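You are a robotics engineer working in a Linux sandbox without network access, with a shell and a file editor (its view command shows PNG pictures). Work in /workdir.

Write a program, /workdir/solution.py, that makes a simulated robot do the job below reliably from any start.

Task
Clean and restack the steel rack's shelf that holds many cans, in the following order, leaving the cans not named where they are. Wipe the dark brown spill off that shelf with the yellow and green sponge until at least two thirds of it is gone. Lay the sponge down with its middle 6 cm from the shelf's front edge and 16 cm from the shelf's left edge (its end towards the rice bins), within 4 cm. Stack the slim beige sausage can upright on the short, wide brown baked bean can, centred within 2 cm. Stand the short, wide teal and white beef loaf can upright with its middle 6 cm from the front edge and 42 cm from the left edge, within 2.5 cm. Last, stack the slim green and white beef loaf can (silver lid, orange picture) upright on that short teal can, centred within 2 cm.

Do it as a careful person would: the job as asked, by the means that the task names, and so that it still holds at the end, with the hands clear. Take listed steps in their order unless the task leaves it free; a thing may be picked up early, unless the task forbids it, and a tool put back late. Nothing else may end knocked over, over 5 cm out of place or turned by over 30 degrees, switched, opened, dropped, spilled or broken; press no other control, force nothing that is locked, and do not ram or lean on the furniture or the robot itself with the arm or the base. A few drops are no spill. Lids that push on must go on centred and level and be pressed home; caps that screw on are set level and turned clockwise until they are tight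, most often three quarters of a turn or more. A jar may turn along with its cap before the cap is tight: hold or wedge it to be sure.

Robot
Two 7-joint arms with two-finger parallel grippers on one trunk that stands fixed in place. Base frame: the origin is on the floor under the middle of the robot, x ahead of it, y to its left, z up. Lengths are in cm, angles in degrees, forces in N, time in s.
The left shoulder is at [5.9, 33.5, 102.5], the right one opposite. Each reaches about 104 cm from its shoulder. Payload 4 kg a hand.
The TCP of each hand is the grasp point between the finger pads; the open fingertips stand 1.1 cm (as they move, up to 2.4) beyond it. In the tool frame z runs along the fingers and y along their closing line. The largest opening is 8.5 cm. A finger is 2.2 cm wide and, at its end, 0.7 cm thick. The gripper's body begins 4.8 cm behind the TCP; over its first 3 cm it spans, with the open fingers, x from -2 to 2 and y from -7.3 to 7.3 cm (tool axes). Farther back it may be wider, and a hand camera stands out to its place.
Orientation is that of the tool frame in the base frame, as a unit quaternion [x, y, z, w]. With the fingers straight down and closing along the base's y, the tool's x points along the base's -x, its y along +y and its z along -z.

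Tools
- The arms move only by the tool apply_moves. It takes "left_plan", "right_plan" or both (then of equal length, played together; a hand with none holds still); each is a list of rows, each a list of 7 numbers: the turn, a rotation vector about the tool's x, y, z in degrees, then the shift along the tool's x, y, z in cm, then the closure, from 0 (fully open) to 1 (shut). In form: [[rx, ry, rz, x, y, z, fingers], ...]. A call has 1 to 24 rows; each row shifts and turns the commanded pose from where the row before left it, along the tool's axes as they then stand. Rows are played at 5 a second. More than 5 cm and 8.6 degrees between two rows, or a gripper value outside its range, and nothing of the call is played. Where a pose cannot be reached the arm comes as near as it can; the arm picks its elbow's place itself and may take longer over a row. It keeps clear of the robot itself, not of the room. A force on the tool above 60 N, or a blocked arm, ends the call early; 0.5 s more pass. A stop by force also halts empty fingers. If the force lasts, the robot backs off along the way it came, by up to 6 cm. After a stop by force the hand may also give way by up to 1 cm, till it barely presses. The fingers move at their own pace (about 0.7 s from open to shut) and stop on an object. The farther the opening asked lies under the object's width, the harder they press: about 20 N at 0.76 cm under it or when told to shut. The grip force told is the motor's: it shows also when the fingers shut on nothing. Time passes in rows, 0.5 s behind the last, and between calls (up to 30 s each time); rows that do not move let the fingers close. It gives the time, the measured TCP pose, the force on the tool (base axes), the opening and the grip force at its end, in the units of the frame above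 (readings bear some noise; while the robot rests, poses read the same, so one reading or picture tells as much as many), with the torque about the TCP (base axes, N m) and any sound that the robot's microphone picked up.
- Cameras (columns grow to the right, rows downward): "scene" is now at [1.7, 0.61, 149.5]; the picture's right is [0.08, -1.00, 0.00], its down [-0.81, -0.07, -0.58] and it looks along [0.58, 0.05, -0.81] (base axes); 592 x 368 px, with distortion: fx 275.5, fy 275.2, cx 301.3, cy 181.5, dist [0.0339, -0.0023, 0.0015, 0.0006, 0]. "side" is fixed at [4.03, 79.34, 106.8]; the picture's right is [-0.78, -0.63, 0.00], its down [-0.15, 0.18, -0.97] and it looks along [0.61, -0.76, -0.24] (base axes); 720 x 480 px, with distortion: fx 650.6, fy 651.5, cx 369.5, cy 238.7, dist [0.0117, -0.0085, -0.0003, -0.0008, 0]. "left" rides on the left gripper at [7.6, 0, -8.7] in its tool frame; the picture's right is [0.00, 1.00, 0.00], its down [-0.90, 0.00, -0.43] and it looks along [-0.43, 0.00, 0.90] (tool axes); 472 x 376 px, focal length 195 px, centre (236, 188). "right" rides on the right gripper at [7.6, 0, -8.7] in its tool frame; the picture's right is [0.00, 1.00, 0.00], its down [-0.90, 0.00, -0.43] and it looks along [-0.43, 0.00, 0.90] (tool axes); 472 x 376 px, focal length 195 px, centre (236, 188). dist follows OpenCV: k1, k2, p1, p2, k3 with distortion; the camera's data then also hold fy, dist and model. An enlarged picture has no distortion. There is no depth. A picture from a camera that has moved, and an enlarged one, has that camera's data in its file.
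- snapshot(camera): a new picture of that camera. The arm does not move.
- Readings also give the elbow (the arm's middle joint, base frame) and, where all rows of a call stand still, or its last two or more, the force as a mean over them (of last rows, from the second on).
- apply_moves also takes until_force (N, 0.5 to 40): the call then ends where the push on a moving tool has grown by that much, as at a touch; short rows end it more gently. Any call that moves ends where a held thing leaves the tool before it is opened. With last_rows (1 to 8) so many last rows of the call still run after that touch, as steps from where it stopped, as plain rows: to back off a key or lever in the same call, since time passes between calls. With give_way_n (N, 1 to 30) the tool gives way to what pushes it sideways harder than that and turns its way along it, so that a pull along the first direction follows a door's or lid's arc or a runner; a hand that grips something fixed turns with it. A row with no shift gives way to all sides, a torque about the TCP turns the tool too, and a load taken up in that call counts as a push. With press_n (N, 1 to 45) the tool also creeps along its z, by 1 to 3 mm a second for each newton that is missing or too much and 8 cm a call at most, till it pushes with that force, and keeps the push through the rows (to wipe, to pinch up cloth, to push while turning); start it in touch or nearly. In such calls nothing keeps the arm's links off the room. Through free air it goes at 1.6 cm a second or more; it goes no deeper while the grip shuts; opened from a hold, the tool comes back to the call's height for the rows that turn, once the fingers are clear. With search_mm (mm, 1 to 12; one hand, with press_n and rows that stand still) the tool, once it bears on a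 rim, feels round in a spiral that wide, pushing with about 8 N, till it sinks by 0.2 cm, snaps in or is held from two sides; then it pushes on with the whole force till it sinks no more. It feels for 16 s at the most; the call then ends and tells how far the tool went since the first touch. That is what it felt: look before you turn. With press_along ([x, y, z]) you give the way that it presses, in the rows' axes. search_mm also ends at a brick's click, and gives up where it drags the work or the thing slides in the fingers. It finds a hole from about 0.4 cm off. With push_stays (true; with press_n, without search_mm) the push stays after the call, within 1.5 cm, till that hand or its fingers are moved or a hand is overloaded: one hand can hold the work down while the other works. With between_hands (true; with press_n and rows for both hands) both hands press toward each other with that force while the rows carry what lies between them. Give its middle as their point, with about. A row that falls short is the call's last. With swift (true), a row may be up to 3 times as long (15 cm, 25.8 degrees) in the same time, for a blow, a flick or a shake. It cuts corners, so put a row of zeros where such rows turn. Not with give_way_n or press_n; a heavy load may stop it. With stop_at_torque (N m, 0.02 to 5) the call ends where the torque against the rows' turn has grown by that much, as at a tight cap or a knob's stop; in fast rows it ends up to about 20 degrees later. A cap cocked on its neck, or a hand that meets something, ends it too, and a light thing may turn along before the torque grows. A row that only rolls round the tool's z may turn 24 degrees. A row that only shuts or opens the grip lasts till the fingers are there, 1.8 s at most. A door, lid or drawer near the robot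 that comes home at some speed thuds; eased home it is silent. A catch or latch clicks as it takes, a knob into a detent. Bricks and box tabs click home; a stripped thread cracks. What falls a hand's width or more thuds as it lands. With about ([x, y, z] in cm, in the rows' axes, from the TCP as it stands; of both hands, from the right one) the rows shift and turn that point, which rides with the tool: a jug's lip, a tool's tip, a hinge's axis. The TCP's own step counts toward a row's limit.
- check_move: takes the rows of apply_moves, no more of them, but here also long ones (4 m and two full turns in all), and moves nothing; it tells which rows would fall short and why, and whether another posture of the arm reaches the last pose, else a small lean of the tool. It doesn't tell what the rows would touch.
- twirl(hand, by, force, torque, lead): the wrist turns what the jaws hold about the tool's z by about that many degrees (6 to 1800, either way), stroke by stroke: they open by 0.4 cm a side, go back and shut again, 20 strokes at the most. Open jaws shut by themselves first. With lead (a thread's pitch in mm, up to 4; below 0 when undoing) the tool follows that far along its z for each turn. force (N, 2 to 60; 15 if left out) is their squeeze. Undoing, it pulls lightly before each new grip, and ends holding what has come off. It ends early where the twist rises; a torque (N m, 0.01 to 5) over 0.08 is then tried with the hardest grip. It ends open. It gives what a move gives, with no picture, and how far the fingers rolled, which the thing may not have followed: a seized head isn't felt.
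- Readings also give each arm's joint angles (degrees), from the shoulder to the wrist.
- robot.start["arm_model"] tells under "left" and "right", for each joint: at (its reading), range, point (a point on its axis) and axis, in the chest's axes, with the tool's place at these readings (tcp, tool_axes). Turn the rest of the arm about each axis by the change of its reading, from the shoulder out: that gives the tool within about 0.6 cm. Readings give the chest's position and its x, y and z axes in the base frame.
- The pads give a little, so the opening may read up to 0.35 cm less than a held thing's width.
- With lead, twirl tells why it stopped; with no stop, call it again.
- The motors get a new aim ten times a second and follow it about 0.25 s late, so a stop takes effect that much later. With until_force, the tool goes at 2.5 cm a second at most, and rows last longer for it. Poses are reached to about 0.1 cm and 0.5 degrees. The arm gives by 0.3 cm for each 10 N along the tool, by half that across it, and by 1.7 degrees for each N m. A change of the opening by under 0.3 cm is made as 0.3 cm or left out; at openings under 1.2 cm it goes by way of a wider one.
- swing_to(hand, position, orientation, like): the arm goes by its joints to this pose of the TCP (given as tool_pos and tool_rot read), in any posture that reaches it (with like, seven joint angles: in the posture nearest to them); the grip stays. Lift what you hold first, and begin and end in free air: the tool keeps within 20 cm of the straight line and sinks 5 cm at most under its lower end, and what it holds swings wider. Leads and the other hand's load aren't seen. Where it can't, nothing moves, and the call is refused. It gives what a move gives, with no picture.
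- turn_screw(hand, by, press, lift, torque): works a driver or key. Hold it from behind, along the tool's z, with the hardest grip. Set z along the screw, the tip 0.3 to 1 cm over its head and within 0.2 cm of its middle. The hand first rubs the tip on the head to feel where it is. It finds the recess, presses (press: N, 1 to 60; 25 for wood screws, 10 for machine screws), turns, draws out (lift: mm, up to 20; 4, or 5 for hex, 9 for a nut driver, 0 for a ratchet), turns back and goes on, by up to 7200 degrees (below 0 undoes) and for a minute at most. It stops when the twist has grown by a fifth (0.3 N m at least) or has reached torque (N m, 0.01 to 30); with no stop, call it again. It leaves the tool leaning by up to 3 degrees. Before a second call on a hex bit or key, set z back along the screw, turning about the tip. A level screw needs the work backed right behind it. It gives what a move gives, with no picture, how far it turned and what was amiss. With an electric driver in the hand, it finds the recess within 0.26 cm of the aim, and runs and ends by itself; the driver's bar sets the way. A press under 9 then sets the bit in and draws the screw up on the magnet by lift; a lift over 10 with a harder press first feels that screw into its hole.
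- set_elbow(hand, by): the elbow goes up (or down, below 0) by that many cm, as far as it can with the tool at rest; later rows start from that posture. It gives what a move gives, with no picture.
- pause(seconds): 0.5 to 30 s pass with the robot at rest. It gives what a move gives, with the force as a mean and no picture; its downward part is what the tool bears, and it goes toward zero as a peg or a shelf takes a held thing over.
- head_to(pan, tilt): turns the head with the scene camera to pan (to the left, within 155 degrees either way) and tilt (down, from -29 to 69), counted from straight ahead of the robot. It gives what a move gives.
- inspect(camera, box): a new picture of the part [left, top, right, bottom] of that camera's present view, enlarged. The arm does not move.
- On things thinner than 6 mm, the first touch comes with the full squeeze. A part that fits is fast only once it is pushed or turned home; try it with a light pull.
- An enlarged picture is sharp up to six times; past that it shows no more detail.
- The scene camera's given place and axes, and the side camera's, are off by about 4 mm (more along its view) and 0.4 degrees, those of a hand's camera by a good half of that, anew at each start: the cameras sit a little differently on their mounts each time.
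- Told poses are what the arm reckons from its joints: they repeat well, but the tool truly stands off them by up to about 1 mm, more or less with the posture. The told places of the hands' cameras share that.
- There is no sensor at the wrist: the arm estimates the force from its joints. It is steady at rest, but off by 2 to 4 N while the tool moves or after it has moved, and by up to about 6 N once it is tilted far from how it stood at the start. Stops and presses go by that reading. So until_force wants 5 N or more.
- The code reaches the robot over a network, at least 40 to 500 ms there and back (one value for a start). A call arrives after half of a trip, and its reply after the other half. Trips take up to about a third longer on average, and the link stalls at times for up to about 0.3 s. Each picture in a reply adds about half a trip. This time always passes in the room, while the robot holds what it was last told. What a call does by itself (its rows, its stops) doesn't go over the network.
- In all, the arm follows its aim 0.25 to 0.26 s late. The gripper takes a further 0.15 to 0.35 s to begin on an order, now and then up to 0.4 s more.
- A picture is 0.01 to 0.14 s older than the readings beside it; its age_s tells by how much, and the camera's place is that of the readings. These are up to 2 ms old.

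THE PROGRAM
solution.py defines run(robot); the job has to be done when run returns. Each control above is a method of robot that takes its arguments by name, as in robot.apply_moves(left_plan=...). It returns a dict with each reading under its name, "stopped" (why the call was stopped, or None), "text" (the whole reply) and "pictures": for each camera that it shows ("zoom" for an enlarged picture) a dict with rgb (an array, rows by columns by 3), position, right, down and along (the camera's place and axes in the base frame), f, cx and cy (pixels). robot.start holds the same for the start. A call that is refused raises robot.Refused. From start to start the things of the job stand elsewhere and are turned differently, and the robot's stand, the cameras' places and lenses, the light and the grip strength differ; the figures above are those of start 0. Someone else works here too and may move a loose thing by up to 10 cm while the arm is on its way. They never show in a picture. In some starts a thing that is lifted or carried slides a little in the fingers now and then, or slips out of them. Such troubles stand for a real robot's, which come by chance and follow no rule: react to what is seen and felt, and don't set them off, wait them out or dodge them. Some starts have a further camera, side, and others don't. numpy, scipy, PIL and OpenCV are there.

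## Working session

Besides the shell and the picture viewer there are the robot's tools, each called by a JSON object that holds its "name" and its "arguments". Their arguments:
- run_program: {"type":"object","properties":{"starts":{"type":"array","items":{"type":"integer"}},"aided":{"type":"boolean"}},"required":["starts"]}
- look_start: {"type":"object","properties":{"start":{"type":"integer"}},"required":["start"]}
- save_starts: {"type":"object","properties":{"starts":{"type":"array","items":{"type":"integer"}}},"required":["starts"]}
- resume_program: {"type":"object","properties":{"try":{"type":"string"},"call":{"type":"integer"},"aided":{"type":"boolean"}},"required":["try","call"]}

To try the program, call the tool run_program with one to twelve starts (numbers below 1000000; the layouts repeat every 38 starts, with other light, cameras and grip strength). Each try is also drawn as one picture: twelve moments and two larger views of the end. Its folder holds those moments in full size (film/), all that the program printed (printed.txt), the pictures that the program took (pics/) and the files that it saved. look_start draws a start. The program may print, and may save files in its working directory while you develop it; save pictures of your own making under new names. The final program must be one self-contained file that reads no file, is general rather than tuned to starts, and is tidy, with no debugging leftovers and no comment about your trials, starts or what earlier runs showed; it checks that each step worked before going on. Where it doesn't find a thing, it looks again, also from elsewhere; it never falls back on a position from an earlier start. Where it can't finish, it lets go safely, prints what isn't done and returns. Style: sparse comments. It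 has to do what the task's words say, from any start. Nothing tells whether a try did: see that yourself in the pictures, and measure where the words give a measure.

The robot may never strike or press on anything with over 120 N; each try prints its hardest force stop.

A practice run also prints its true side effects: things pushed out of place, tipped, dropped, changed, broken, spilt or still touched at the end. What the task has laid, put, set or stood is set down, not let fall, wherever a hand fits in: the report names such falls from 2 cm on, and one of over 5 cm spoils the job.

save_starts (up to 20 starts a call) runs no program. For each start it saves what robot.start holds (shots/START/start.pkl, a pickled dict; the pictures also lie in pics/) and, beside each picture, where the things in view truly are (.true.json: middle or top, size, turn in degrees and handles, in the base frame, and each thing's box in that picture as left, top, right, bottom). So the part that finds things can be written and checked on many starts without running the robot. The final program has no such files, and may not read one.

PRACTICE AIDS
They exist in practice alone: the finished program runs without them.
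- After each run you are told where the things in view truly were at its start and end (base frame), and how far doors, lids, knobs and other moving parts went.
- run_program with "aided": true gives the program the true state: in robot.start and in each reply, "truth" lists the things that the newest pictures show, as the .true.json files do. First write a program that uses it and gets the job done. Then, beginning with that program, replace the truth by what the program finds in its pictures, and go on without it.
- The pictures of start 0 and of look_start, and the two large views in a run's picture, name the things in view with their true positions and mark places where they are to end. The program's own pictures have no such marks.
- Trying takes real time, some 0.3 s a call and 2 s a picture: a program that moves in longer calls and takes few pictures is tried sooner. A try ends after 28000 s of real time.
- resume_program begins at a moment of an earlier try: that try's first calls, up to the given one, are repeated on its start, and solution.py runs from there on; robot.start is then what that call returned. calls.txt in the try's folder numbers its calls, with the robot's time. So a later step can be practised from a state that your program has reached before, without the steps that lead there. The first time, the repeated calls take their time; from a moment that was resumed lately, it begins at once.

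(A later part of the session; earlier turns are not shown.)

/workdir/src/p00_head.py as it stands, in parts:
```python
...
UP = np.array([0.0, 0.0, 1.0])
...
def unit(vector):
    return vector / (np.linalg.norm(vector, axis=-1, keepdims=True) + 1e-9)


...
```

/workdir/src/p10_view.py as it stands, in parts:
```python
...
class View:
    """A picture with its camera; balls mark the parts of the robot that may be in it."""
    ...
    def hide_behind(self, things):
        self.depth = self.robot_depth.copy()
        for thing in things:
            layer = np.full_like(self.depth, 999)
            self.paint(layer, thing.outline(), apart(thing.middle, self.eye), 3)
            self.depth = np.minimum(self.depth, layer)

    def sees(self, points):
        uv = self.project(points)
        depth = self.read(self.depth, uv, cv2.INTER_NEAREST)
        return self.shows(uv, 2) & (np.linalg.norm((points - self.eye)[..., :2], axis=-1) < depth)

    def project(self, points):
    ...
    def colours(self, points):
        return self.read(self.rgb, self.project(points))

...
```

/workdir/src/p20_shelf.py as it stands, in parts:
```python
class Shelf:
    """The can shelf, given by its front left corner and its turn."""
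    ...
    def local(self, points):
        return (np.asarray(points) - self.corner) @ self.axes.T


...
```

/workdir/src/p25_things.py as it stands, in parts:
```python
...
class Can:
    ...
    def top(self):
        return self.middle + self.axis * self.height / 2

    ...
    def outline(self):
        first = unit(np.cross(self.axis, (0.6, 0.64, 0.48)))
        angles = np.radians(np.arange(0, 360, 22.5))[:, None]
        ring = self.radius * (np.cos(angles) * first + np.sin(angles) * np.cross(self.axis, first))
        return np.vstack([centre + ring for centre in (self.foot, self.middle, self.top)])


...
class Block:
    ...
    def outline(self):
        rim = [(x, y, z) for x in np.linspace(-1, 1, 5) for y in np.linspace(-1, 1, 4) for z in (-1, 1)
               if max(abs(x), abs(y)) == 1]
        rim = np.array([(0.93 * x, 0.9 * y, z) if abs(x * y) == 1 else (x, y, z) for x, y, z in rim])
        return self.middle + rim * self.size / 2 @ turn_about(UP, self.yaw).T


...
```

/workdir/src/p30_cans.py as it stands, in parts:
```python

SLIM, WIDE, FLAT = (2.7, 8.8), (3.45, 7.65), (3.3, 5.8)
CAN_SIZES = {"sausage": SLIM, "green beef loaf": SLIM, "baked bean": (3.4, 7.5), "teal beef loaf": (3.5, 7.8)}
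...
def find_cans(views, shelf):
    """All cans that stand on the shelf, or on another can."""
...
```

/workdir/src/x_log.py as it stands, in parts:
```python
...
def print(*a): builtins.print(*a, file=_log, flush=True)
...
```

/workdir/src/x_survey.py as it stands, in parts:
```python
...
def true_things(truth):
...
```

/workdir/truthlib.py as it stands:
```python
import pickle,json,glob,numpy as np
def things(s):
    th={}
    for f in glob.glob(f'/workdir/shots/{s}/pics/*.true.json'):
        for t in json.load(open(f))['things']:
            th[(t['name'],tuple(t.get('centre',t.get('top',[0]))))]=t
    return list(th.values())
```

```bash
cd /workdir; cat src/x_log.py src/x_survey.py src/x_cans.py src/x_run1.py; cat t_cans.py; cat mock.py; cat t_plan.py
```

```text
import builtins, pickle, time, traceback
_log = open('log.txt', 'w')
def print(*a): builtins.print(*a, file=_log, flush=True)
CALLS = []
class Spy:
    def __init__(s, robot): s._r = robot; s.start = robot.start; s.Refused = robot.Refused; s.n = 0; s.last = None
    def __getattr__(s, name):
        f = getattr(s._r, name)
        def call(**kw):
            t = time.time(); r = f(**kw); s.n += 1; s.last = r
            side = kw.get('hand') or ('left' if 'left_plan' in kw else 'right' if 'right_plan' in kw else None)
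            CALLS.append((name, kw, {k: v for k, v in r.items() if k not in ('pictures',)}))
            if side and name != 'check_move':
                P = Pose(np.array(r[side+'_tool_pos']), Rotation.from_quat(r[side+'_tool_rot']).as_matrix())
                extra = {k: v for k, v in r.items() if not k.startswith(('left', 'right', 'chest', 'head')) and k not in ('stopped', 'text', 'time', 'truth', 'pictures')}
                print('  #%d %.0fs(%.0f)' % (s.n, r['time'], time.time()-t), name[:5], side[0], len(kw.get(side+'_plan', [])), P.p.round(1), round(P.heading), round(P.pitch), 'q', np.round(r[side+'_joint angles']).astype(int).tolist(), 'F', r[side+'_wrist_force'], r[side+'_opening'], r[side+'_grip_force'], (r['stopped'] or '')[:110], extra or '')
            return r
        return call
import pickle, time
def brief(a): print(a.side, 't', round(a.reply['time'],1), a.pose.p.round(1), round(a.pose.heading), round(a.pose.pitch), 'q', a.joints.round(), 'F', a.reading('wrist_force'), a.opening, a.reading('grip_force'))
def true_things(truth):
    cans=[Can(np.array(t['centre']),t['size'][0]/2,t['size'][2],name=t['name']) for t in truth if t['name'].endswith(' can') and 72<t['centre'][2]<100]
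    sp=None
    for t in truth:
        if t['name']=='sponge':
            c = np.array(t['corners'])[:, :2]; e = c[1]-c[0]; e2 = c[2]-c[1]
            if np.hypot(*e2) > np.hypot(*e): e = e2
            sp=Block(np.array(t['centre']),(np.degrees(np.arctan2(e[1], e[0]))+90) % 180-90)
    return cans,sp
def survey(m, snap):
    for a in m.arms: m.draw_back(a)
    for a, spans in ((m.right, ((40,70),(64,93))), (m.left, ((24,54),(-1,30)))):
        if a is m.left: m.park(m.right)
        m.unfold(a)
        for span in spans:
            tg=np.array([m.shelf.point(d,l,z) for l in span for d,z in((0,0),(26,9))])
            assert m.face(a,tg,deepest=-5); brief(a); snap(a)
def cans_job(m, snap, place_truth=None):
    def get(n): return [c for c in m.cans if c.name.startswith(n)][0]
    for name, arm, base in (('sausage', m.right, 'baked'), ('family', m.right, None), ('small', m.left, 'family')):
        obs = m.other(arm)
        foot = lambda: get(base).top if base else m.shelf.point(*TEAL_PLACE)
        m.park(obs)
        for k in range(3):
            can = get(name); p0 = can.middle.copy()
            t = time.time(); plan = plan_transfer(m, arm, can, foot()); assert plan
            print(name, 'plan %.1fs' % (time.time()-t), plan.opening, len(plan.approach), round(plan.grasp.heading), round(plan.grasp.pitch), round(plan.grasp.p[2]-m.shelf.z,1), len(plan.carry), round(plan.down.heading))
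            arm.asked_opening = plan.opening
            m.drive(arm, plan.approach)
            if base and k == 0:
                b = get(base); tg = np.vstack([b.outline()[::4], b.top+11*UP])
                ok = m.face(obs, tg, [b], swept_balls(arm, [plan.grasp, *plan.carry, plan.down, plan.away])); print('observer', ok); brief(obs); snap(obs)
            snap(arm, 'standoff')
            if apart(get(name).middle, p0) < 0.5: break
            print('MOVED', name, p0, get(name).middle)
        arm.move(plan.grasp, speed=8, within=0.2); snap(arm, 'around')
        arm.set_opening(0); brief(arm)
        try:
            arm.move(plan.grasp.shifted(LIFT*UP), speed=5); snap(arm, 'lifted', name)
            arm.move(*plan.carry, speed=10); brief(arm); snap(arm, 'hover', name)
        except Stopped as e:
            print('STOPPED', e); brief(arm); print(arm.reply['text'][-300:]); snap(arm, 'lost', name); arm.wait(2); snap(arm, 'lost', name); return
        if base: snap(obs, 'obs hover')
        felt = arm.touch_down(LIFT+(0.5 if not place_truth else 0)); print(felt, arm.pose.p[2]-plan.down.p[2]); brief(arm)
        if base: snap(obs, 'obs touch')
        arm.set_opening(FULL_OPENING)
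        if place_truth: get(name).middle = foot()+UP*can.height/2
        arm.move(plan.away, speed=8); snap(arm, 'away')
        if base: snap(obs, 'obs away')
def run(robot):
    np.set_printoptions(precision=2, suppress=True, linewidth=200)
    robot = Spy(robot); m = Mover(robot); rec = []; known = {}
    top = [t for t in robot.start['truth'] if t['name']=='rack can shelf'][0]['top']
    def note(truth):
        cans, sp = true_things(truth)
        for c in cans:
            key = c.name if 'brine' not in c.name else c.name+str(c.middle[1] > top[1]+13)
            if key in known:
                if np.linalg.norm(known[key].middle-c.middle) > 0.3: print('      changed', key, known[key].middle, c.middle)
                known[key].middle = c.middle
            else: known[key] = c
        m.cans = list(known.values())
        if sp:
            if m.sponge and apart(sp.middle, m.sponge.middle) > .3: print('      changed sponge', m.sponge.middle, sp.middle)
            m.sponge = sp
    def snap(a, tag='', name=None):
        r = robot.snapshot(camera=a.side); note(r['truth'])
        rec.append(dict(pic=r['pictures'][a.side], truth=r['truth'], side=a.side, tag=tag, balls=np.vstack([b.balls() for b in m.arms]), poses={b.side: (b.pose.p, b.pose.R, b.opening) for b in m.arms}))
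        if name:
            for t in r['truth']:
                if t['name'].startswith(name): print('   in hand', tag, (np.array(t['centre'])-a.pose.p)@a.pose.R, 'tilt', t.get('tilt'), a.opening)
    try:
        robot.head_to(pan=0, tilt=44)
        r = robot.snapshot(camera='scene'); note(r['truth']); rec.append(dict(pic=r['pictures']['scene'], truth=r['truth'], side='scene', tag=''))
        m.shelf, sc = find_shelf([View(r['pictures']['scene']), View(robot.start['pictures']['scene'])]); print(m.shelf.corner, m.shelf.yaw, sc)
        survey(m, snap)
        m.shelf = Shelf(top[0]-15, top[1]+46); m.surveyed = True
        cans_job(m, snap)
    except Exception: print(traceback.format_exc()); builtins.print('EXC')
    finally:
        pickle.dump(dict(rec=rec, top=top), open('rec.pkl', 'wb'))
        pickle.dump(CALLS, open('calls.pkl', 'wb'))
import sys,time,glob,pickle
for f in ('p00_head','p10_view','p20_shelf','p25_things','p30_cans','p40_arm','p45_space','x_survey'): exec(open(f'src/{f}.py').read())
np.set_printoptions(precision=2,suppress=True,linewidth=200)
CAN_MATCH=0.28
def cmp(found,cans):
    tp=[];fp=[];err=[]
    for c in found:
        t=min(cans,key=lambda t:np.linalg.norm(t.middle-c.middle)); e=np.linalg.norm(t.middle-c.middle)
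        if e<1.5 and abs(t.height-c.height)<.5: tp.append(c.match); err.append(apart(t.middle,c.middle))
        else: fp.append(c.match)
    return tp,fp,err
if __name__=='__main__':
  TP=[];FP=[];ER=[]
  for f in sys.argv[2:]:
    D=pickle.load(open(f+'/rec.pkl','rb')); r=D['rec']; top=D['top']; sh0=Shelf(top[0]-15,top[1]+46)
    if len(r)<5: continue
    V=[View(x['pic'],x['balls']) for x in r[1:5]]; t=time.time()
    sh,m=refine_shelf(V,Shelf(sh0.corner[0]+1.7,sh0.corner[1]-1.3,0.8)); 
    cans=[c for x in r[1:5] for c in true_things(x['truth'])[0]]
    tp,fp,err=cmp(find_cans(V,sh),cans)
    print(f,sh.corner-sh0.corner,round(sh.yaw,2),round(m,2),len(tp),np.sort(tp)[:4],'fp',np.array(fp)[:3],'err',round(max(err),2),round(time.time()-t,1))
    if sys.argv[1]=='all':
      for i,x in enumerate(r[5:],5):
        if x['tag'] in('','standoff','away','obs away','around'):
            tp,fp,err=cmp(find_cans([View(x['pic'],x['balls'])],sh),true_things(x['truth'])[0]+cans); TP+=tp;FP+=fp;ER+=err
            if fp and max(fp)>0.4: print('   ',i,x['tag'],np.array(fp)[:3])
  if TP: print('tp',np.percentile(TP,[1,5,10,25,50]),'fp',np.sort(FP)[::-1][:20],'err',np.percentile(ER,[50,90,99,100]))
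"""kinematic stand-in for the robot"""
import pickle,numpy as np
from truthlib import things
class Mock:
    class Refused(Exception): pass
    def __init__(s,seed,G):
        s.G=G; s.start=pickle.load(open(f'/workdir/shots/{seed}/start.pkl','rb')); s.start['truth']=things(seed)
        s.state={k:v for k,v in s.start.items() if k!='pictures'}; s.arms={k:G['Arm'](s,k) for k in('left','right')}; s.calls=0; s.hook=None; s.log=[]
    def apply_moves(s,left_plan=None,right_plan=None,**kw):
        G=s.G; Rotation=G['Rotation']; s.calls+=1; s.state['stopped']=None
        for side,plan in (('left',left_plan),('right',right_plan)):
            if not plan: continue
            assert len(plan)<=24
            a=s.arms[side]; a.reply=s.state; pose=a.pose; q=a.joints
            for row in plan:
                assert np.linalg.norm(row[3:6])<=5 and (np.linalg.norm(row[:3])<=8.6 or (np.linalg.norm(row[:2])<1e-6 and abs(row[2])<=24)),row
                pose=G['Pose'](pose.p+pose.R@row[3:6],pose.R@Rotation.from_rotvec(row[:3],degrees=True).as_matrix())
                for _ in range(8):
                    now,P,X=a.forward(q); e=np.r_[pose.p-now.p,30*Rotation.from_matrix(pose.R@now.R.T).as_rotvec()]
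                    if e@e<1e-4: break
                    J=np.vstack([np.cross(X,now.p-P).T,30*X.T]); q=np.clip(q+np.degrees(J.T@np.linalg.solve(J@J.T+np.eye(6),e)),*a.limits.T)
                now=a.forward(q)[0]
                s.state.update({side+'_tool_pos':now.p,side+'_tool_rot':Rotation.from_matrix(now.R).as_quat(),side+'_joint angles':q,side+'_opening':8.5*(1-row[6])})
                s.state['time']+=0.2
                if s.hook and s.hook(side,now,row,kw): break
            s.log.append((side,q))
        s.state['time']+=0.8
        return dict(s.state)
    def pause(s,seconds): s.state['time']+=seconds; return dict(s.state)
    def head_to(s,**k): return dict(s.state)
    def put(s,side,q):
        now=s.arms[side].forward(q)[0]
        s.state.update({side+'_tool_pos':now.p,side+'_tool_rot':s.G['Rotation'].from_matrix(now.R).as_quat(),side+'_joint angles':q,'stopped':None}); s.state['time']+=2; s.calls+=1
        return dict(s.state)
    def swing_to(s,hand,position,orientation,like): return s.put(hand,np.array(like))
    def set_elbow(s,hand,by):
        a=s.arms[hand]; a.reply=s.state; q=a.joints; z=a.forward(q)[1][3,2]; pose=a.pose
        for q3 in np.linspace(q[2],0,30)[1:]:
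            f=a.follow(q,[pose],[q3])
            if f is None: break
            q=f[0]
            if a.forward(q)[1][3,2]>z+by-0.2: break
        return s.put(hand,q)
import sys,time
from mock import *
for f in ('p00_head','p10_view','p20_shelf','p25_things','p40_arm','p45_space','p50_mover','p55_transfer','x_survey','x_cans'): exec(open(f'src/{f}.py').read())
np.set_printoptions(precision=0,suppress=True,linewidth=200)
def all_things(s,sh):
    cans,sp=true_things(things(s)); cans=[c for c in cans if c.name[:3] in('sau','bak','fam','sma')]
    for d,l in ((17.3,41.4),(23.4,35),(22.9,19.1),(24.1,46),(16.7,6.5),(23.6,73.2),(23.3,10.9)): cans.append(Can(sh.point(d,l,4.4),2.7,8.8))
    cans.append(Can(sh.point(24.2,86.7,2.9),3.3,5.8)); return cans,sp
if __name__=='__main__':
  for s in map(int,sys.argv[1:]):
    R=Mock(s,globals()); top=[t for t in things(s) if t['name']=='rack can shelf'][0]['top']; m=Mover(R); m.shelf=Shelf(top[0]-15,top[1]+46)
    b=brief; brief=lambda a:0
    t=time.time(); survey(m,lambda a:0); m.surveyed=True; m.cans,_=all_things(s,m.shelf); m.sponge=Block(m.shelf.point(6,16,1.6),0); brief=b
    cans_job(m,lambda *a:0,True); print('==',s,time.time()-t,R.state['time'],R.calls)
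```

```bash
cd /workdir; nproc; free -g | head -2; cat mont.py; sed -i 's/SLIM, WIDE, FLAT = (2.7, 8.8), (3.45, 7.65), (3.3, 5.8)/SLIM, WIDE, FLAT = (2.7, 8.8), (3.45, 7.65), (2.8, 5.8)/' src/p30_cans.py
cat > t_draw.py <<'E'
from t_cans import *
def draw(v,cans,sc=2,extra=()):
    im=cv2.resize(np.ascontiguousarray(v.rgb[...,::-1]).astype(np.uint8),None,fx=sc,fy=sc,interpolation=cv2.INTER_CUBIC)
    for c in cans:
        o=c.outline()
        if ((o-v.eye)@v.axes[2]).min()<1: continue
        uv=((v.project(o)+.5)*sc-.5)
        col=(0,0,255) if getattr(c,'bad',0) else (0,255,0)
        for ring in (uv[:16],uv[32:]): cv2.polylines(im,[np.round(ring*8).astype(np.int32)],True,col,1,cv2.LINE_AA,3)
        p=((v.project(c.top)+.5)*sc).astype(int); cv2.putText(im,'%.2f %s'%(c.match,c.name[:5]),(int(p[0])-15,int(p[1])-8),0,.45,col,1,cv2.LINE_AA)
    return im
if __name__=='__main__':
    f=sys.argv[1]; D=pickle.load(open(f+'/rec.pkl','rb')); r=D['rec']; top=D['top']; sh=Shelf(top[0]-15,top[1]+46)
    V=[View(x['pic'],x['balls']) for x in r[1:5]]
    cans=[c for x in r[1:5] for c in true_things(x['truth'])[0]]
    F=find_cans(V,sh)
    for c in F:
        t=min(cans,key=lambda t:np.linalg.norm(t.middle-c.middle)); c.bad=np.linalg.norm(t.middle-c.middle)>1.5 or abs(t.height-c.height)>.5
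        print(sh.local(c.middle),c.radius,c.height,round(c.match,2),t.name,t.middle-c.middle,c.bad)
    ims=[draw(v,F) for v in V]
    cv2.imwrite('v/a.png',np.vstack([np.hstack(ims[:2]),np.hstack(ims[2:])]))
E
python t_draw.py runs/007_start5
```

```text
2
               total        used        free      shared  buff/cache   available
Mem:               3           0           3           0           0           3
import sys,glob,cv2,numpy as np
def mont(files,cols,w,out='/workdir/v/a.png',h=None):
    ims=[]
    for f in files:
        im=cv2.imread(f) if isinstance(f,str) else f
        H=h or int(w*0.72); s=min(w/im.shape[1],H/im.shape[0]); im=cv2.resize(im,None,fx=s,fy=s,interpolation=cv2.INTER_AREA)
        b=np.zeros((H,w,3),'u1'); b[:im.shape[0],:im.shape[1]]=im[:H,:w]
        if isinstance(f,str): cv2.putText(b,f.split('/')[-1][:-4],(2,12),0,.45,(0,255,255),1)
        ims.append(b)
    while len(ims)%cols: ims.append(ims[0]*0)
    cv2.imwrite(out,np.vstack([np.hstack(ims[i:i+cols]) for i in range(0,len(ims),cols)]))
if __name__=='__main__':
    mont(sys.argv[3:],int(sys.argv[1]),int(sys.argv[2]))
[16.7 30.5  4.4] 2.7 8.8 0.61 small beef loaf can [ 0.2  0.  -0. ] False
[22.6  19.05  4.4 ] 2.7 8.8 0.63 brine sardine can [ 0.3  -0.05 -0.  ] False
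[22.95 10.95  4.4 ] 2.7 8.8 0.6 chilli sardine can [ 0.35  0.05 -0.  ] False
[23.25 34.9   4.4 ] 2.7 8.8 0.59 soy sauce sardine can [ 0.15 -0.1  -0.  ] False
[16.5   6.75  4.4 ] 2.7 8.8 0.55 tomato sardine can [ 0.2   0.25 -0.  ] False
[10.85 69.25  4.4 ] 2.7 8.8 0.53 sausage can [ 0.35 -0.55 -0.  ] False
[14.3  76.45  3.83] 3.45 7.65 0.63 family size beef loaf can [ 0.2  -0.25  0.07] False
[15.8  6.7 13.2] 2.7 8.8 0.53 tomato sardine can [ 0.9  0.2 -8.8] True
[17.05 41.4   4.4 ] 2.7 8.8 0.51 green pea can [ 0.25  0.   -0.  ] False
[24.  46.   4.4] 2.7 8.8 0.56 brine sardine can [ 0.1  0.  -0. ] False
[23.5  72.95  4.4 ] 2.7 8.8 0.49 mixed pea can [ 0.1  -0.25 -0.  ] False
[15.6  60.    3.83] 3.45 7.65 0.48 baked bean can [ 0.3  -0.2  -0.12] False
[23.4 85.8  2.9] 2.8 5.8 0.47 tuna can [ 0.8 -0.9 -0. ] False
[16.2  30.45 13.2 ] 2.7 8.8 0.4 small beef loaf can [ 0.7  -0.05 -8.8 ] True
[22.2 19.4 13.2] 2.7 8.8 0.44 brine sardine can [ 0.7  0.3 -8.8] True
[22.05 11.3  13.2 ] 2.7 8.8 0.39 chilli sardine can [ 1.25  0.4  -8.8 ] True
[16.9 40.5 13.2] 2.7 8.8 0.37 green pea can [ 0.4 -0.9 -8.8] True
[22.5 34.5 13.2] 2.7 8.8 0.4 soy sauce sardine can [ 0.9 -0.5 -8.8] True
[8.8  3.25 3.83] 3.45 7.65 0.36 tomato sardine can [ 7.9  -3.25  0.57] True
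[ 7.   -0.2  12.05] 2.7 8.8 0.37 tomato sardine can [ 9.7  -6.7  -7.65] True
[10.15 70.15 13.2 ] 2.7 8.8 0.34 sausage can [ 1.05  0.35 -8.8 ] True
[ 5.75  4.9  12.05] 2.7 8.8 0.34 tomato sardine can [10.95 -1.6  -7.65] True
[25.2 29.3  4.4] 2.7 8.8 0.36 soy sauce sardine can [-1.8 -5.7 -0. ] True
[23.05 67.05  2.9 ] 2.8 5.8 0.38 mixed pea can [ 0.55 -6.15  1.5 ] True
[22.6  45.95 13.2 ] 2.7 8.8 0.33 brine sardine can [ 1.5  -0.05 -8.8 ] True
[26.45 88.15 10.2 ] 2.7 8.8 0.3 tuna can [-2.25  1.45 -7.3 ] True
[15.5 85.5  4.4] 2.7 8.8 0.3 family size beef loaf can [-1.   8.8 -0.5] True
[15.75 85.65 13.2 ] 2.7 8.8 0.36 family size beef loaf can [-1.25  8.95 -9.3 ] True
```

View /workdir/v/a.png

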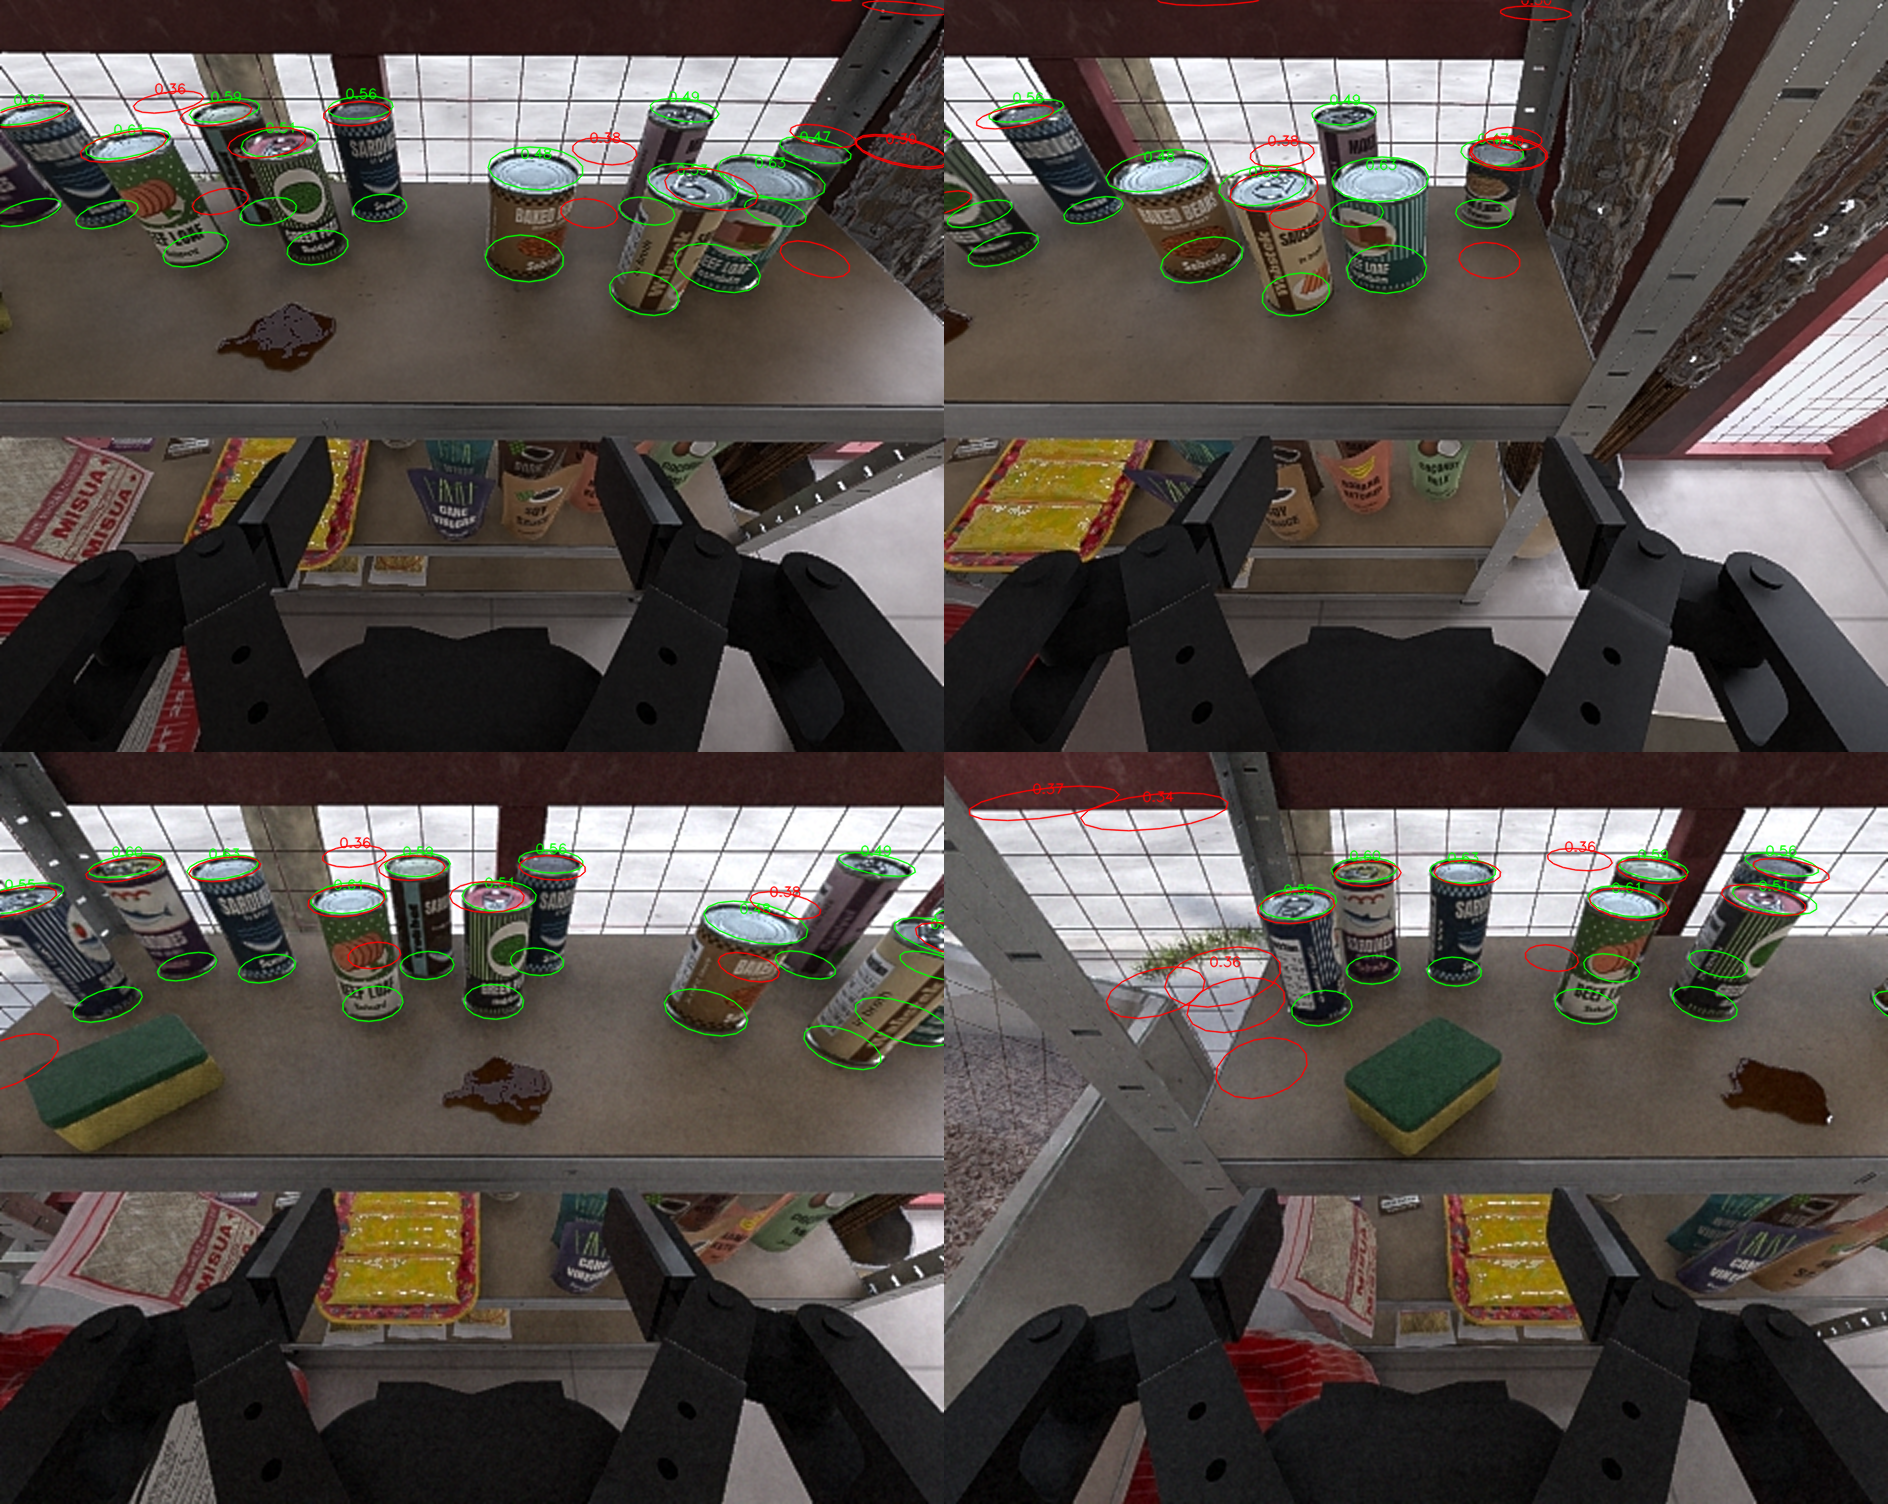

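```bash
cd /workdir; ls runs; cut -c1-170 runs/*_start11/log.txt | head -40; cut -c1-150 runs/007_start5/log.txt | head -30; python - <<'E'
import pickle,numpy as np
from truthlib import things
s=pickle.load(open('shots/11/start.pkl','rb')); print(s['arm_model']['left']['range'], s['arm_model']['right']['range'])
for i in range(38):
    s=pickle.load(open(f'shots/{i}/start.pkl','rb')); top=[t for t in things(i) if t['name']=='rack can shelf'][0]['top']
    print(i,round(top[0]-15),round(top[1]+46),np.round(s['left_tool_pos']).astype(int),np.round(s['right_tool_pos']).astype(int),int(s['left_joint angles'][6]),int(s['right_joint angles'][6]),end=' | ' if i%2==0 else '\n')
E
```

```text
003_start0
004_start0
005_start0
006_start10
007_start11
007_start3
007_start5
008_start20
008_start25
008_start7
[[-175.0, 175.0], [-126.0, 126.0], [-175.0, 175.0], [2.0, 145.0], [-175.0, 175.0], [-117.0, 117.0], [-175.0, 175.0]] [[-175.0, 175.0], [-126.0, 126.0], [-175.0, 175.0], [2.0, 145.0], [-175.0, 175.0], [-117.0, 117.0], [-175.0, 175.0]]
0 60 50 [ 50  20 101] [ 41 -20 110] 143 138 | 1 65 45 [ 49  24 104] [ 47 -28 105] 152 138
2 60 50 [ 47  26 107] [ 51 -19 100] 164 141 | 3 60 50 [ 49  24 106] [ 49 -24 102] 158 141
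4 65 55 [ 49  32 104] [ 42 -18 108] 154 140 | 5 70 50 [ 39  66 104] [ 50 -21 105] -130 146
6 60 45 [ 42  19 109] [ 47 -27 106] 143 139 | 7 55 45 [ 51  18 100] [ 48 -26 106] 158 146
8 70 50 [ 39  66 102] [ 44 -14 110] -138 143 | 9 70 50 [ 30  58 110] [ 50 -20 100] -133 142
10 60 45 [ 43  17 110] [ 47 -27 106] 149 140 | 11 50 50 [ 43  18 109] [ 43 -17 110] 149 146
12 50 50 [ 42  20 110] [ 44 -12 106] 151 150 | 13 70 50 [ 50  22 106] [ 43 -17 108] 149 143
14 65 50 [ 49  23 104] [ 49 -22 101] 159 138 | 15 60 50 [ 42  18 109] [ 49 -24 104] 152 146
16 55 45 [ 43  17 109] [ 50 -22 101] 149 149 | 17 70 50 [ 52  30 101] [ 50 -22 101] 141 143
18 65 45 [ 51  18 101] [ 43 -16 108] 147 143 | 19 70 45 [ 42  19 109] [ 47 -27 108] 142 143
20 60 50 [ 50  22 104] [ 44 -14 109] 144 141 | 21 50 50 [ 43  17 110] [ 44 -13 105] 143 147
22 60 50 [ 48  25 108] [ 43 -15 110] 151 145 | 23 65 55 [ 49  23 105] [ 50 -21 101] 160 141
24 65 55 [ 46  28 103] [ 44 -13 109] 126 143 | 25 65 45 [ 50  22 105] [ 50 -21 100] 155 139
26 70 50 [ 47  27 106] [ 44 -15 107] 127 143 | 27 70 45 [ 50  21 100] [ 50 -22  99] 148 143
28 65 45 [ 49  23 105] [ 41 -20 110] 160 138 | 29 55 45 [ 49  24 104] [ 47 -28 108] 153 142
30 60 45 [ 44  12 109] [ 40 -23 110] 145 144 | 31 50 50 [ 43  15 110] [ 43 -15 110] 145 145
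32 65 45 [51 20 99] [ 48 -26 105] 147 140 | 33 65 45 [ 52  17 103] [ 48 -25 105] 141 139
34 65 45 [ 43  17 110] [ 50 -20 100] 148 142 | 35 65 45 [ 32  56 106] [ 48 -25 108] -137 143
36 65 45 [ 32  56 107] [ 43 -17 107] -137 143 | 37 70 50 [ 47  28 108] [ 42 -19 108] 164 142cut: 'runs/*_start11/log.txt': No such file or directory
cut: runs/007_start5/log.txt: No such file or directory
```

```bash
cd /workdir; ls runs/007_start11 runs/008_start7; cut -c1-170 runs/007_start11/printed.txt | head -30; cut -c1-130 runs/008_start7/log.txt | head -28
```

```text
runs/007_start11:
calls.txt
film
film.png
pics
printed.txt
rec.pkl
solution.py

runs/008_start7:
calls.pkl
calls.txt
film
film.png
log.txt
pics
printed.txt
rec.pkl
solution.py
[49.9 49.9 72.2] 0.25 0.40759329161287416
right t 22.7 [41.1 -5.  82.1] 0 26 q [ 90.  57.  20. 136. -68. -51. -18.] F [1.7 4.5 0.5] 8.51 0.1




























[54.7 45.3 72.2] 0.25 0.5118064340635751
  #3 6s(5) apply l 9 [35.8 32.8 89.4] 180 90 q [-37, 18, -45, 125, 18, 44, 160] F [-0.7, 0.4, -0.2] 8.52 0.0  
  #4 9s(3) apply r 9 [ 35.7 -32.8  89.3] 180 90 q [-50, 26, -66, 125, 32, 49, 144] F [-0.4, -0.7, 1.2] 8.52 0.1  
  #5 17s(10) swing r 0 [ 29.2 -14.3  89.3] 39 90 q [36, 12, -3, 126, 1, 42, -1] F [-0.3, -0.4, 1.4] 8.52 0.1  
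  #6 20s(3) apply r 8 [48.2  0.8 85.3] 39 30 q [40, 45, 1, 140, 1, -66, -1] F [-1.1, 0.4, 1.7] 8.52 0.2  
  #7 23s(3) apply r 6 [45.9 -9.7 82.2] 0 26 q [60, 56, -4, 140, -58, -75, -13] F [-2.1, 1.3, 1.1] 8.52 0.0  
right t 22.8 [45.9 -9.7 82.2] 0 26 q [ 60.  56.  -4. 140. -58. -75. -13.] F [-2.1  1.3  1.1] 8.52 0.0
  #9 25s(2) apply r 3 [ 46.  -17.2  82.1] -24 26 q [59, 55, -4, 132, -82, -68, -7] F [-0.8, 0.3, 1.1] 8.52 0.1  
right t 24.8 [ 46.  -17.2  82.1] -24 26 q [ 59.  55.  -4. 132. -82. -68.  -7.] F [-0.8  0.3  1.1] 8.52 0.1
  #11 30s(5) apply r 16 [ 35.8 -60.5 101.1] -88 14 q [21, 31, 22, 136, -97, -66, 17] F [-1.4, -3.2, 1.0] 8.52 0.2  
  #12 39s(10) swing l 0 [29.  14.1 89.3] -40 90 q [38, 12, -2, 126, 0, 42, 0] F [-2.3, 0.0, 0.0] 8.52 0.0  
  #13 42s(3) apply l 8 [47.8 -1.1 85.3] -39 30 q [40, 45, 2, 140, 0, -65, -1] F [-2.7, 0.0, -0.7] 8.52 0.1  
  #14 44s(2) apply l 5 [45.9  6.2 82.3] 0 26 q [78, 56, 16, 135, -58, -57, -18] F [-0.8, -0.6, -0.2] 8.52 0.2  
  #15 45s(1) set_e l 0 [46.   6.2 82.3] 0 26 q [75, 55, 13, 135, -59, -59, -16] F [-0.2, -1.6, -0.3] 8.52 0.1  
left t 45.2 [46.   6.2 82.3] 0 26 q [ 75.  55.  13. 135. -59. -59. -16.] F [-0.2 -1.6 -0.3] 8.52 0.1
  #17 47s(2) apply l 3 [45.8 14.8 82.2] 12 26 q [73, 56, 14, 139, -66, -58, -20] F [-0.2, 0.1, -0.9] 8.52 0.1  
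  #18 48s(1) set_e l 0 [45.8 14.8 82.2] 12 26 q [70, 56, 10, 139, -67, -60, -18] F [-0.3, 0.4, -1.1] 8.52 0.1  
left t 48.5 [45.8 14.8 82.2] 12 26 q [ 70.  56.  10. 139. -67. -60. -18.] F [-0.3  0.4 -1.1] 8.52 0.1
  #20 54s(6) apply l 17 [ 36.1  60.6 100.9] 88 14 q [35, 35, 41, 136, -98, -54, 19] F [-1.1, 2.0, -0.5] 8.52 0.0  
  #21 56s(2) set_e l 0 [ 36.1  60.6 100.9] 88 14 q [29, 33, 34, 136, -98, -59, 18] F [-0.7, 0.9, 0.2] 8.52 0.1  
sausage plan 0.6s 8.5 8 -36 20 5.0 2 4
  #22 62s(7) apply r 20 [ 60.  -20.1  79.4] -36 20 q [47, 64, 3, 107, -85, -66, 9] F [-3.9, 0.2, 0.3] 8.52 0.0  
  #23 69s(7) apply l 24 [59.4 10.7 82.5] -21 22 q [30, 57, 7, 134, -2, -78, -6] F [-1.2, -0.8, -0.8] 8.52 0.1  
  #24 70s(2) apply l 4 [57.   3.3 82.1] -36 18 q [30, 62, 7, 132, 10, -87, -4] F [-2.1, 0.3, -0.5] 8.52 0.1  
observer True
left t 70.3 [57.   3.3 82.1] -36 18 q [ 30.  62.   7. 132.  10. -87.  -4.] F [-2.1  0.3 -0.5] 8.52 0.1
  #27 73s(2) apply r 6 [ 66.3 -24.8  77.1] -36 20 q [40, 68, 8, 102, -77, -61, 9] F [-2.6, -1.1, 0.1] 8.52 0.1  
  #29 76s(3) apply r 2 [ 66.3 -24.8  77.2] -36 20 q [40, 68, 8, 102, -77, -61, 8] F [-2.7, -0.8, 0.1] 5.41 25.7  
```

```bash
cd /workdir; ls runs/006_start10/pics | head -30; cut -c1-200 runs/006_start10/calls.txt | head -50; python mont.py 2 700 runs/007_start5/pics/*scene.png runs/007_start11/pics/*scene.png; ls runs/007_start5/pics/*scene.png
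```

```text
000_left.json
000_left.png
000_right.json
000_right.png
000_scene.json
000_scene.png
000_side.json
000_side.png
007_zoom.json
007_zoom.png
009_zoom.json
009_zoom.png
011_zoom.json
011_zoom.png
014_zoom.json
014_zoom.png
016_zoom.json
016_zoom.png
021_zoom.json
021_zoom.png
023_zoom.json
023_zoom.png
026_zoom.json
026_zoom.png
029_zoom.json
029_zoom.png
031_zoom.json
031_zoom.png
034_zoom.json
034_zoom.png
1 8.4 s swing_to
2 10.3 s apply_moves
3 12.0 s apply_moves
4 15.2 s apply_moves
5 15.6 s inspect
6 17.6 s apply_moves
7 18.0 s inspect
8 19.7 s apply_moves
9 20.1 s inspect
10 21.8 s apply_moves
11 22.3 s inspect
12 23.7 s apply_moves
13 24.1 s inspect
14 26.5 s apply_moves
15 29.6 s apply_moves
16 31.6 s apply_moves
17 32.0 s inspect
18 34.1 s apply_moves
19 34.6 s inspect
20 37.0 s apply_moves
21 37.5 s inspect
22 39.7 s apply_moves
23 40.1 s inspect
24 42.0 s apply_moves
25 42.5 s inspect
26 44.8 s apply_moves
27 45.2 s inspect
28 47.1 s apply_moves
29 47.7 s inspect
30 48.4 s snapshot
31 50.7 s apply_moves
32 52.1 s pause
33 52.5 s snapshot
34 54.7 s apply_moves
35 55.1 s inspect
36 58.4 s apply_moves
37 58.7 s inspect
38 62.0 s apply_moves
39 62.4 s inspect
40 65.6 s apply_moves
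41 66.1 s inspect
42 69.4 s apply_moves
43 69.8 s inspect
44 71.1 s apply_moves
45 71.5 s inspect
46 72.2 s snapshot
runs/007_start5/pics/000_scene.png
runs/007_start5/pics/002_scene.png
```

View /workdir/v/a.png

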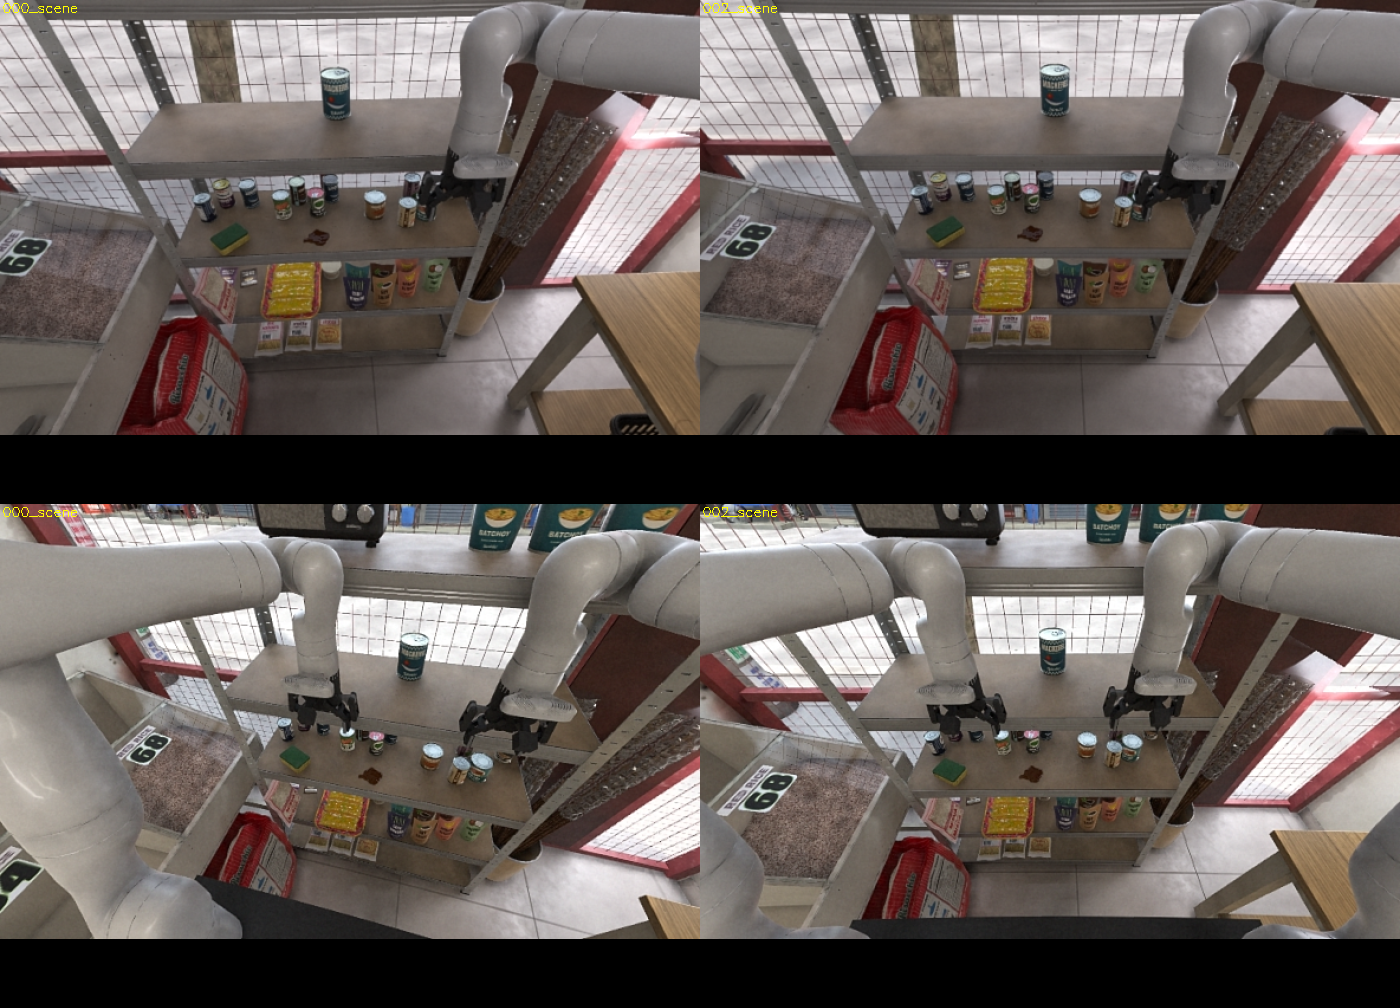

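```bash
cd /workdir; cat > t_lab.py <<'E'
from t_cans import *
def unwrap(v,c,n=48,m=60):
    front=unit((v.eye-c.middle)*(1,1,0)); side=np.cross(UP,front)
    a=np.radians(np.linspace(-65,65,n))[None,:,None]; h=np.linspace(.5,-.5,m)[:,None,None]
    P=c.middle+(c.radius-.06)*(np.cos(a)*front+np.sin(a)*side)+h*c.height*UP
    return v.colours(P),v.sees(P)
rows=[]
for f in sys.argv[1:]:
    D=pickle.load(open(f+'/rec.pkl','rb')); r=D['rec']
    V=[View(x['pic'],x['balls']) for x in r[1:5]]
    cans={(c.name,round(c.middle[1])):c for x in r[1:5] for c in true_things(x['truth'])[0]}
    cans=sorted(cans.values(),key=lambda c:c.name)
    for v in V: v.hide_behind(cans)
    row=[]
    for c in cans:
        U=sorted([unwrap(v,c) for v in V],key=lambda u:-u[1].sum())[:2]
        row+=[u[0]*np.where(u[1],1,.25)[...,None] for u in U]+[np.zeros((60,3,3))]
    row=np.hstack(row); rows.append(np.pad(row,((0,3),(0,1200-row.shape[1]),(0,0))))
cv2.imwrite('v/a.png',cv2.resize(np.clip(np.vstack(rows)[...,::-1]*1.3,0,255).astype('u1'),None,fx=1.3,fy=1.3))
E
python t_lab.py runs/007_start{3,5} runs/008*
```

```text
Traceback (most recent call last):
  File "/workdir/t_lab.py", line 18, in <module>
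    row=np.hstack(row); rows.append(np.pad(row,((0,3),(0,1200-row.shape[1]),(0,0))))
                                    ~~~~~~^^^^^^^^^^^^^^^^^^^^^^^^^^^^^^^^^^^^^^^^^
ValueError: index can't contain negative values
```

View /workdir/v/a.png

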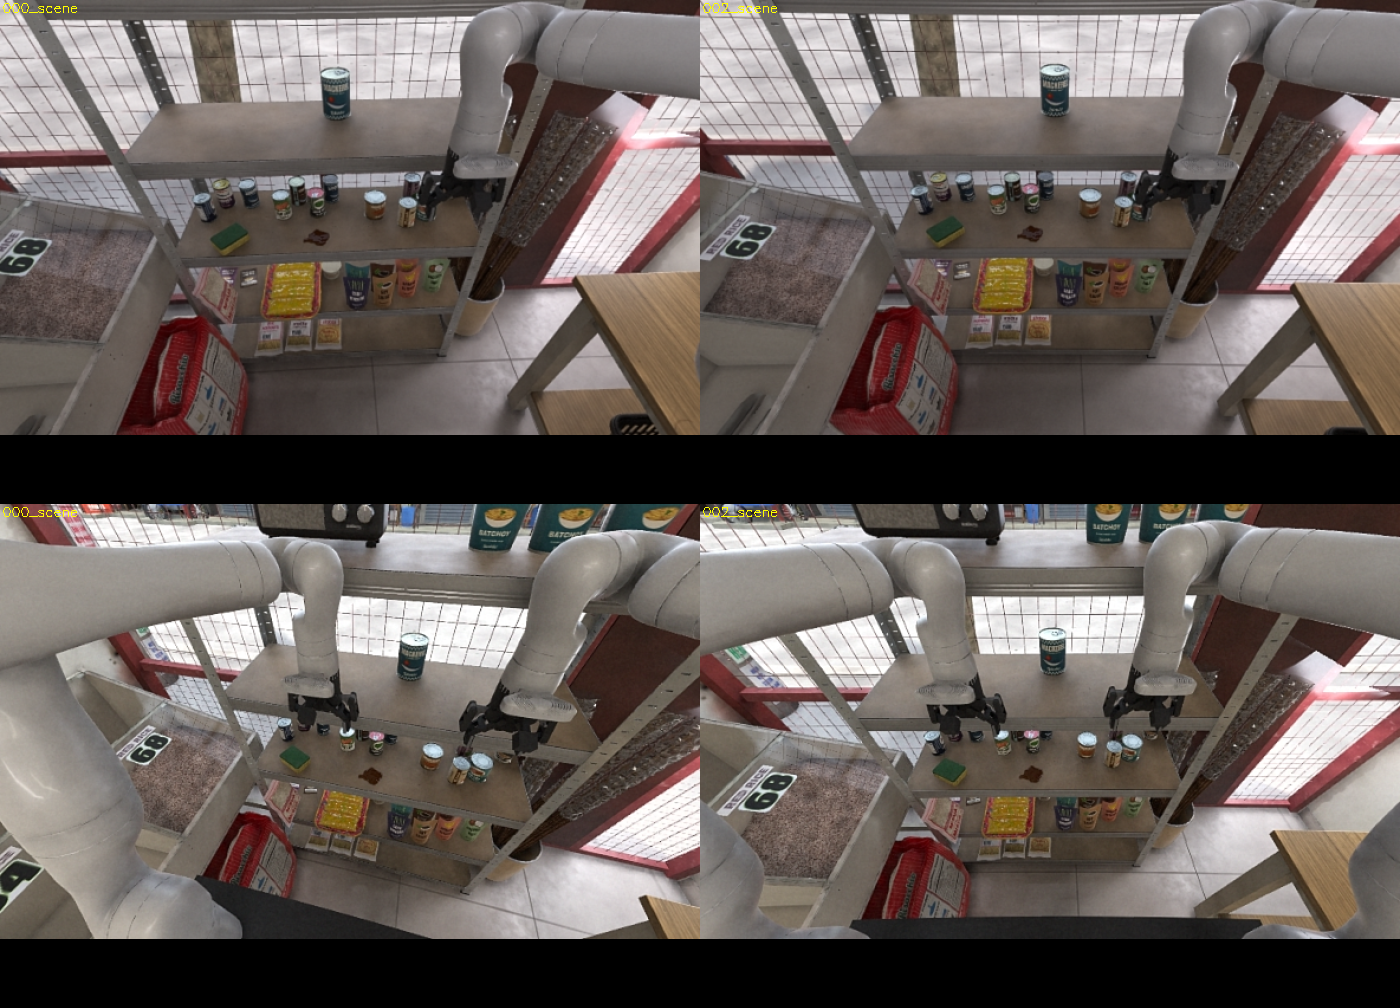

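```bash
cd /workdir; sed -i 's/1200-row/1400-row/; s/fx=1.3,fy=1.3/fx=1.2,fy=1.2/' t_lab.py; rm v/a.png; python t_lab.py runs/007_start{3,5} runs/008*
```

```text
(no output)
```

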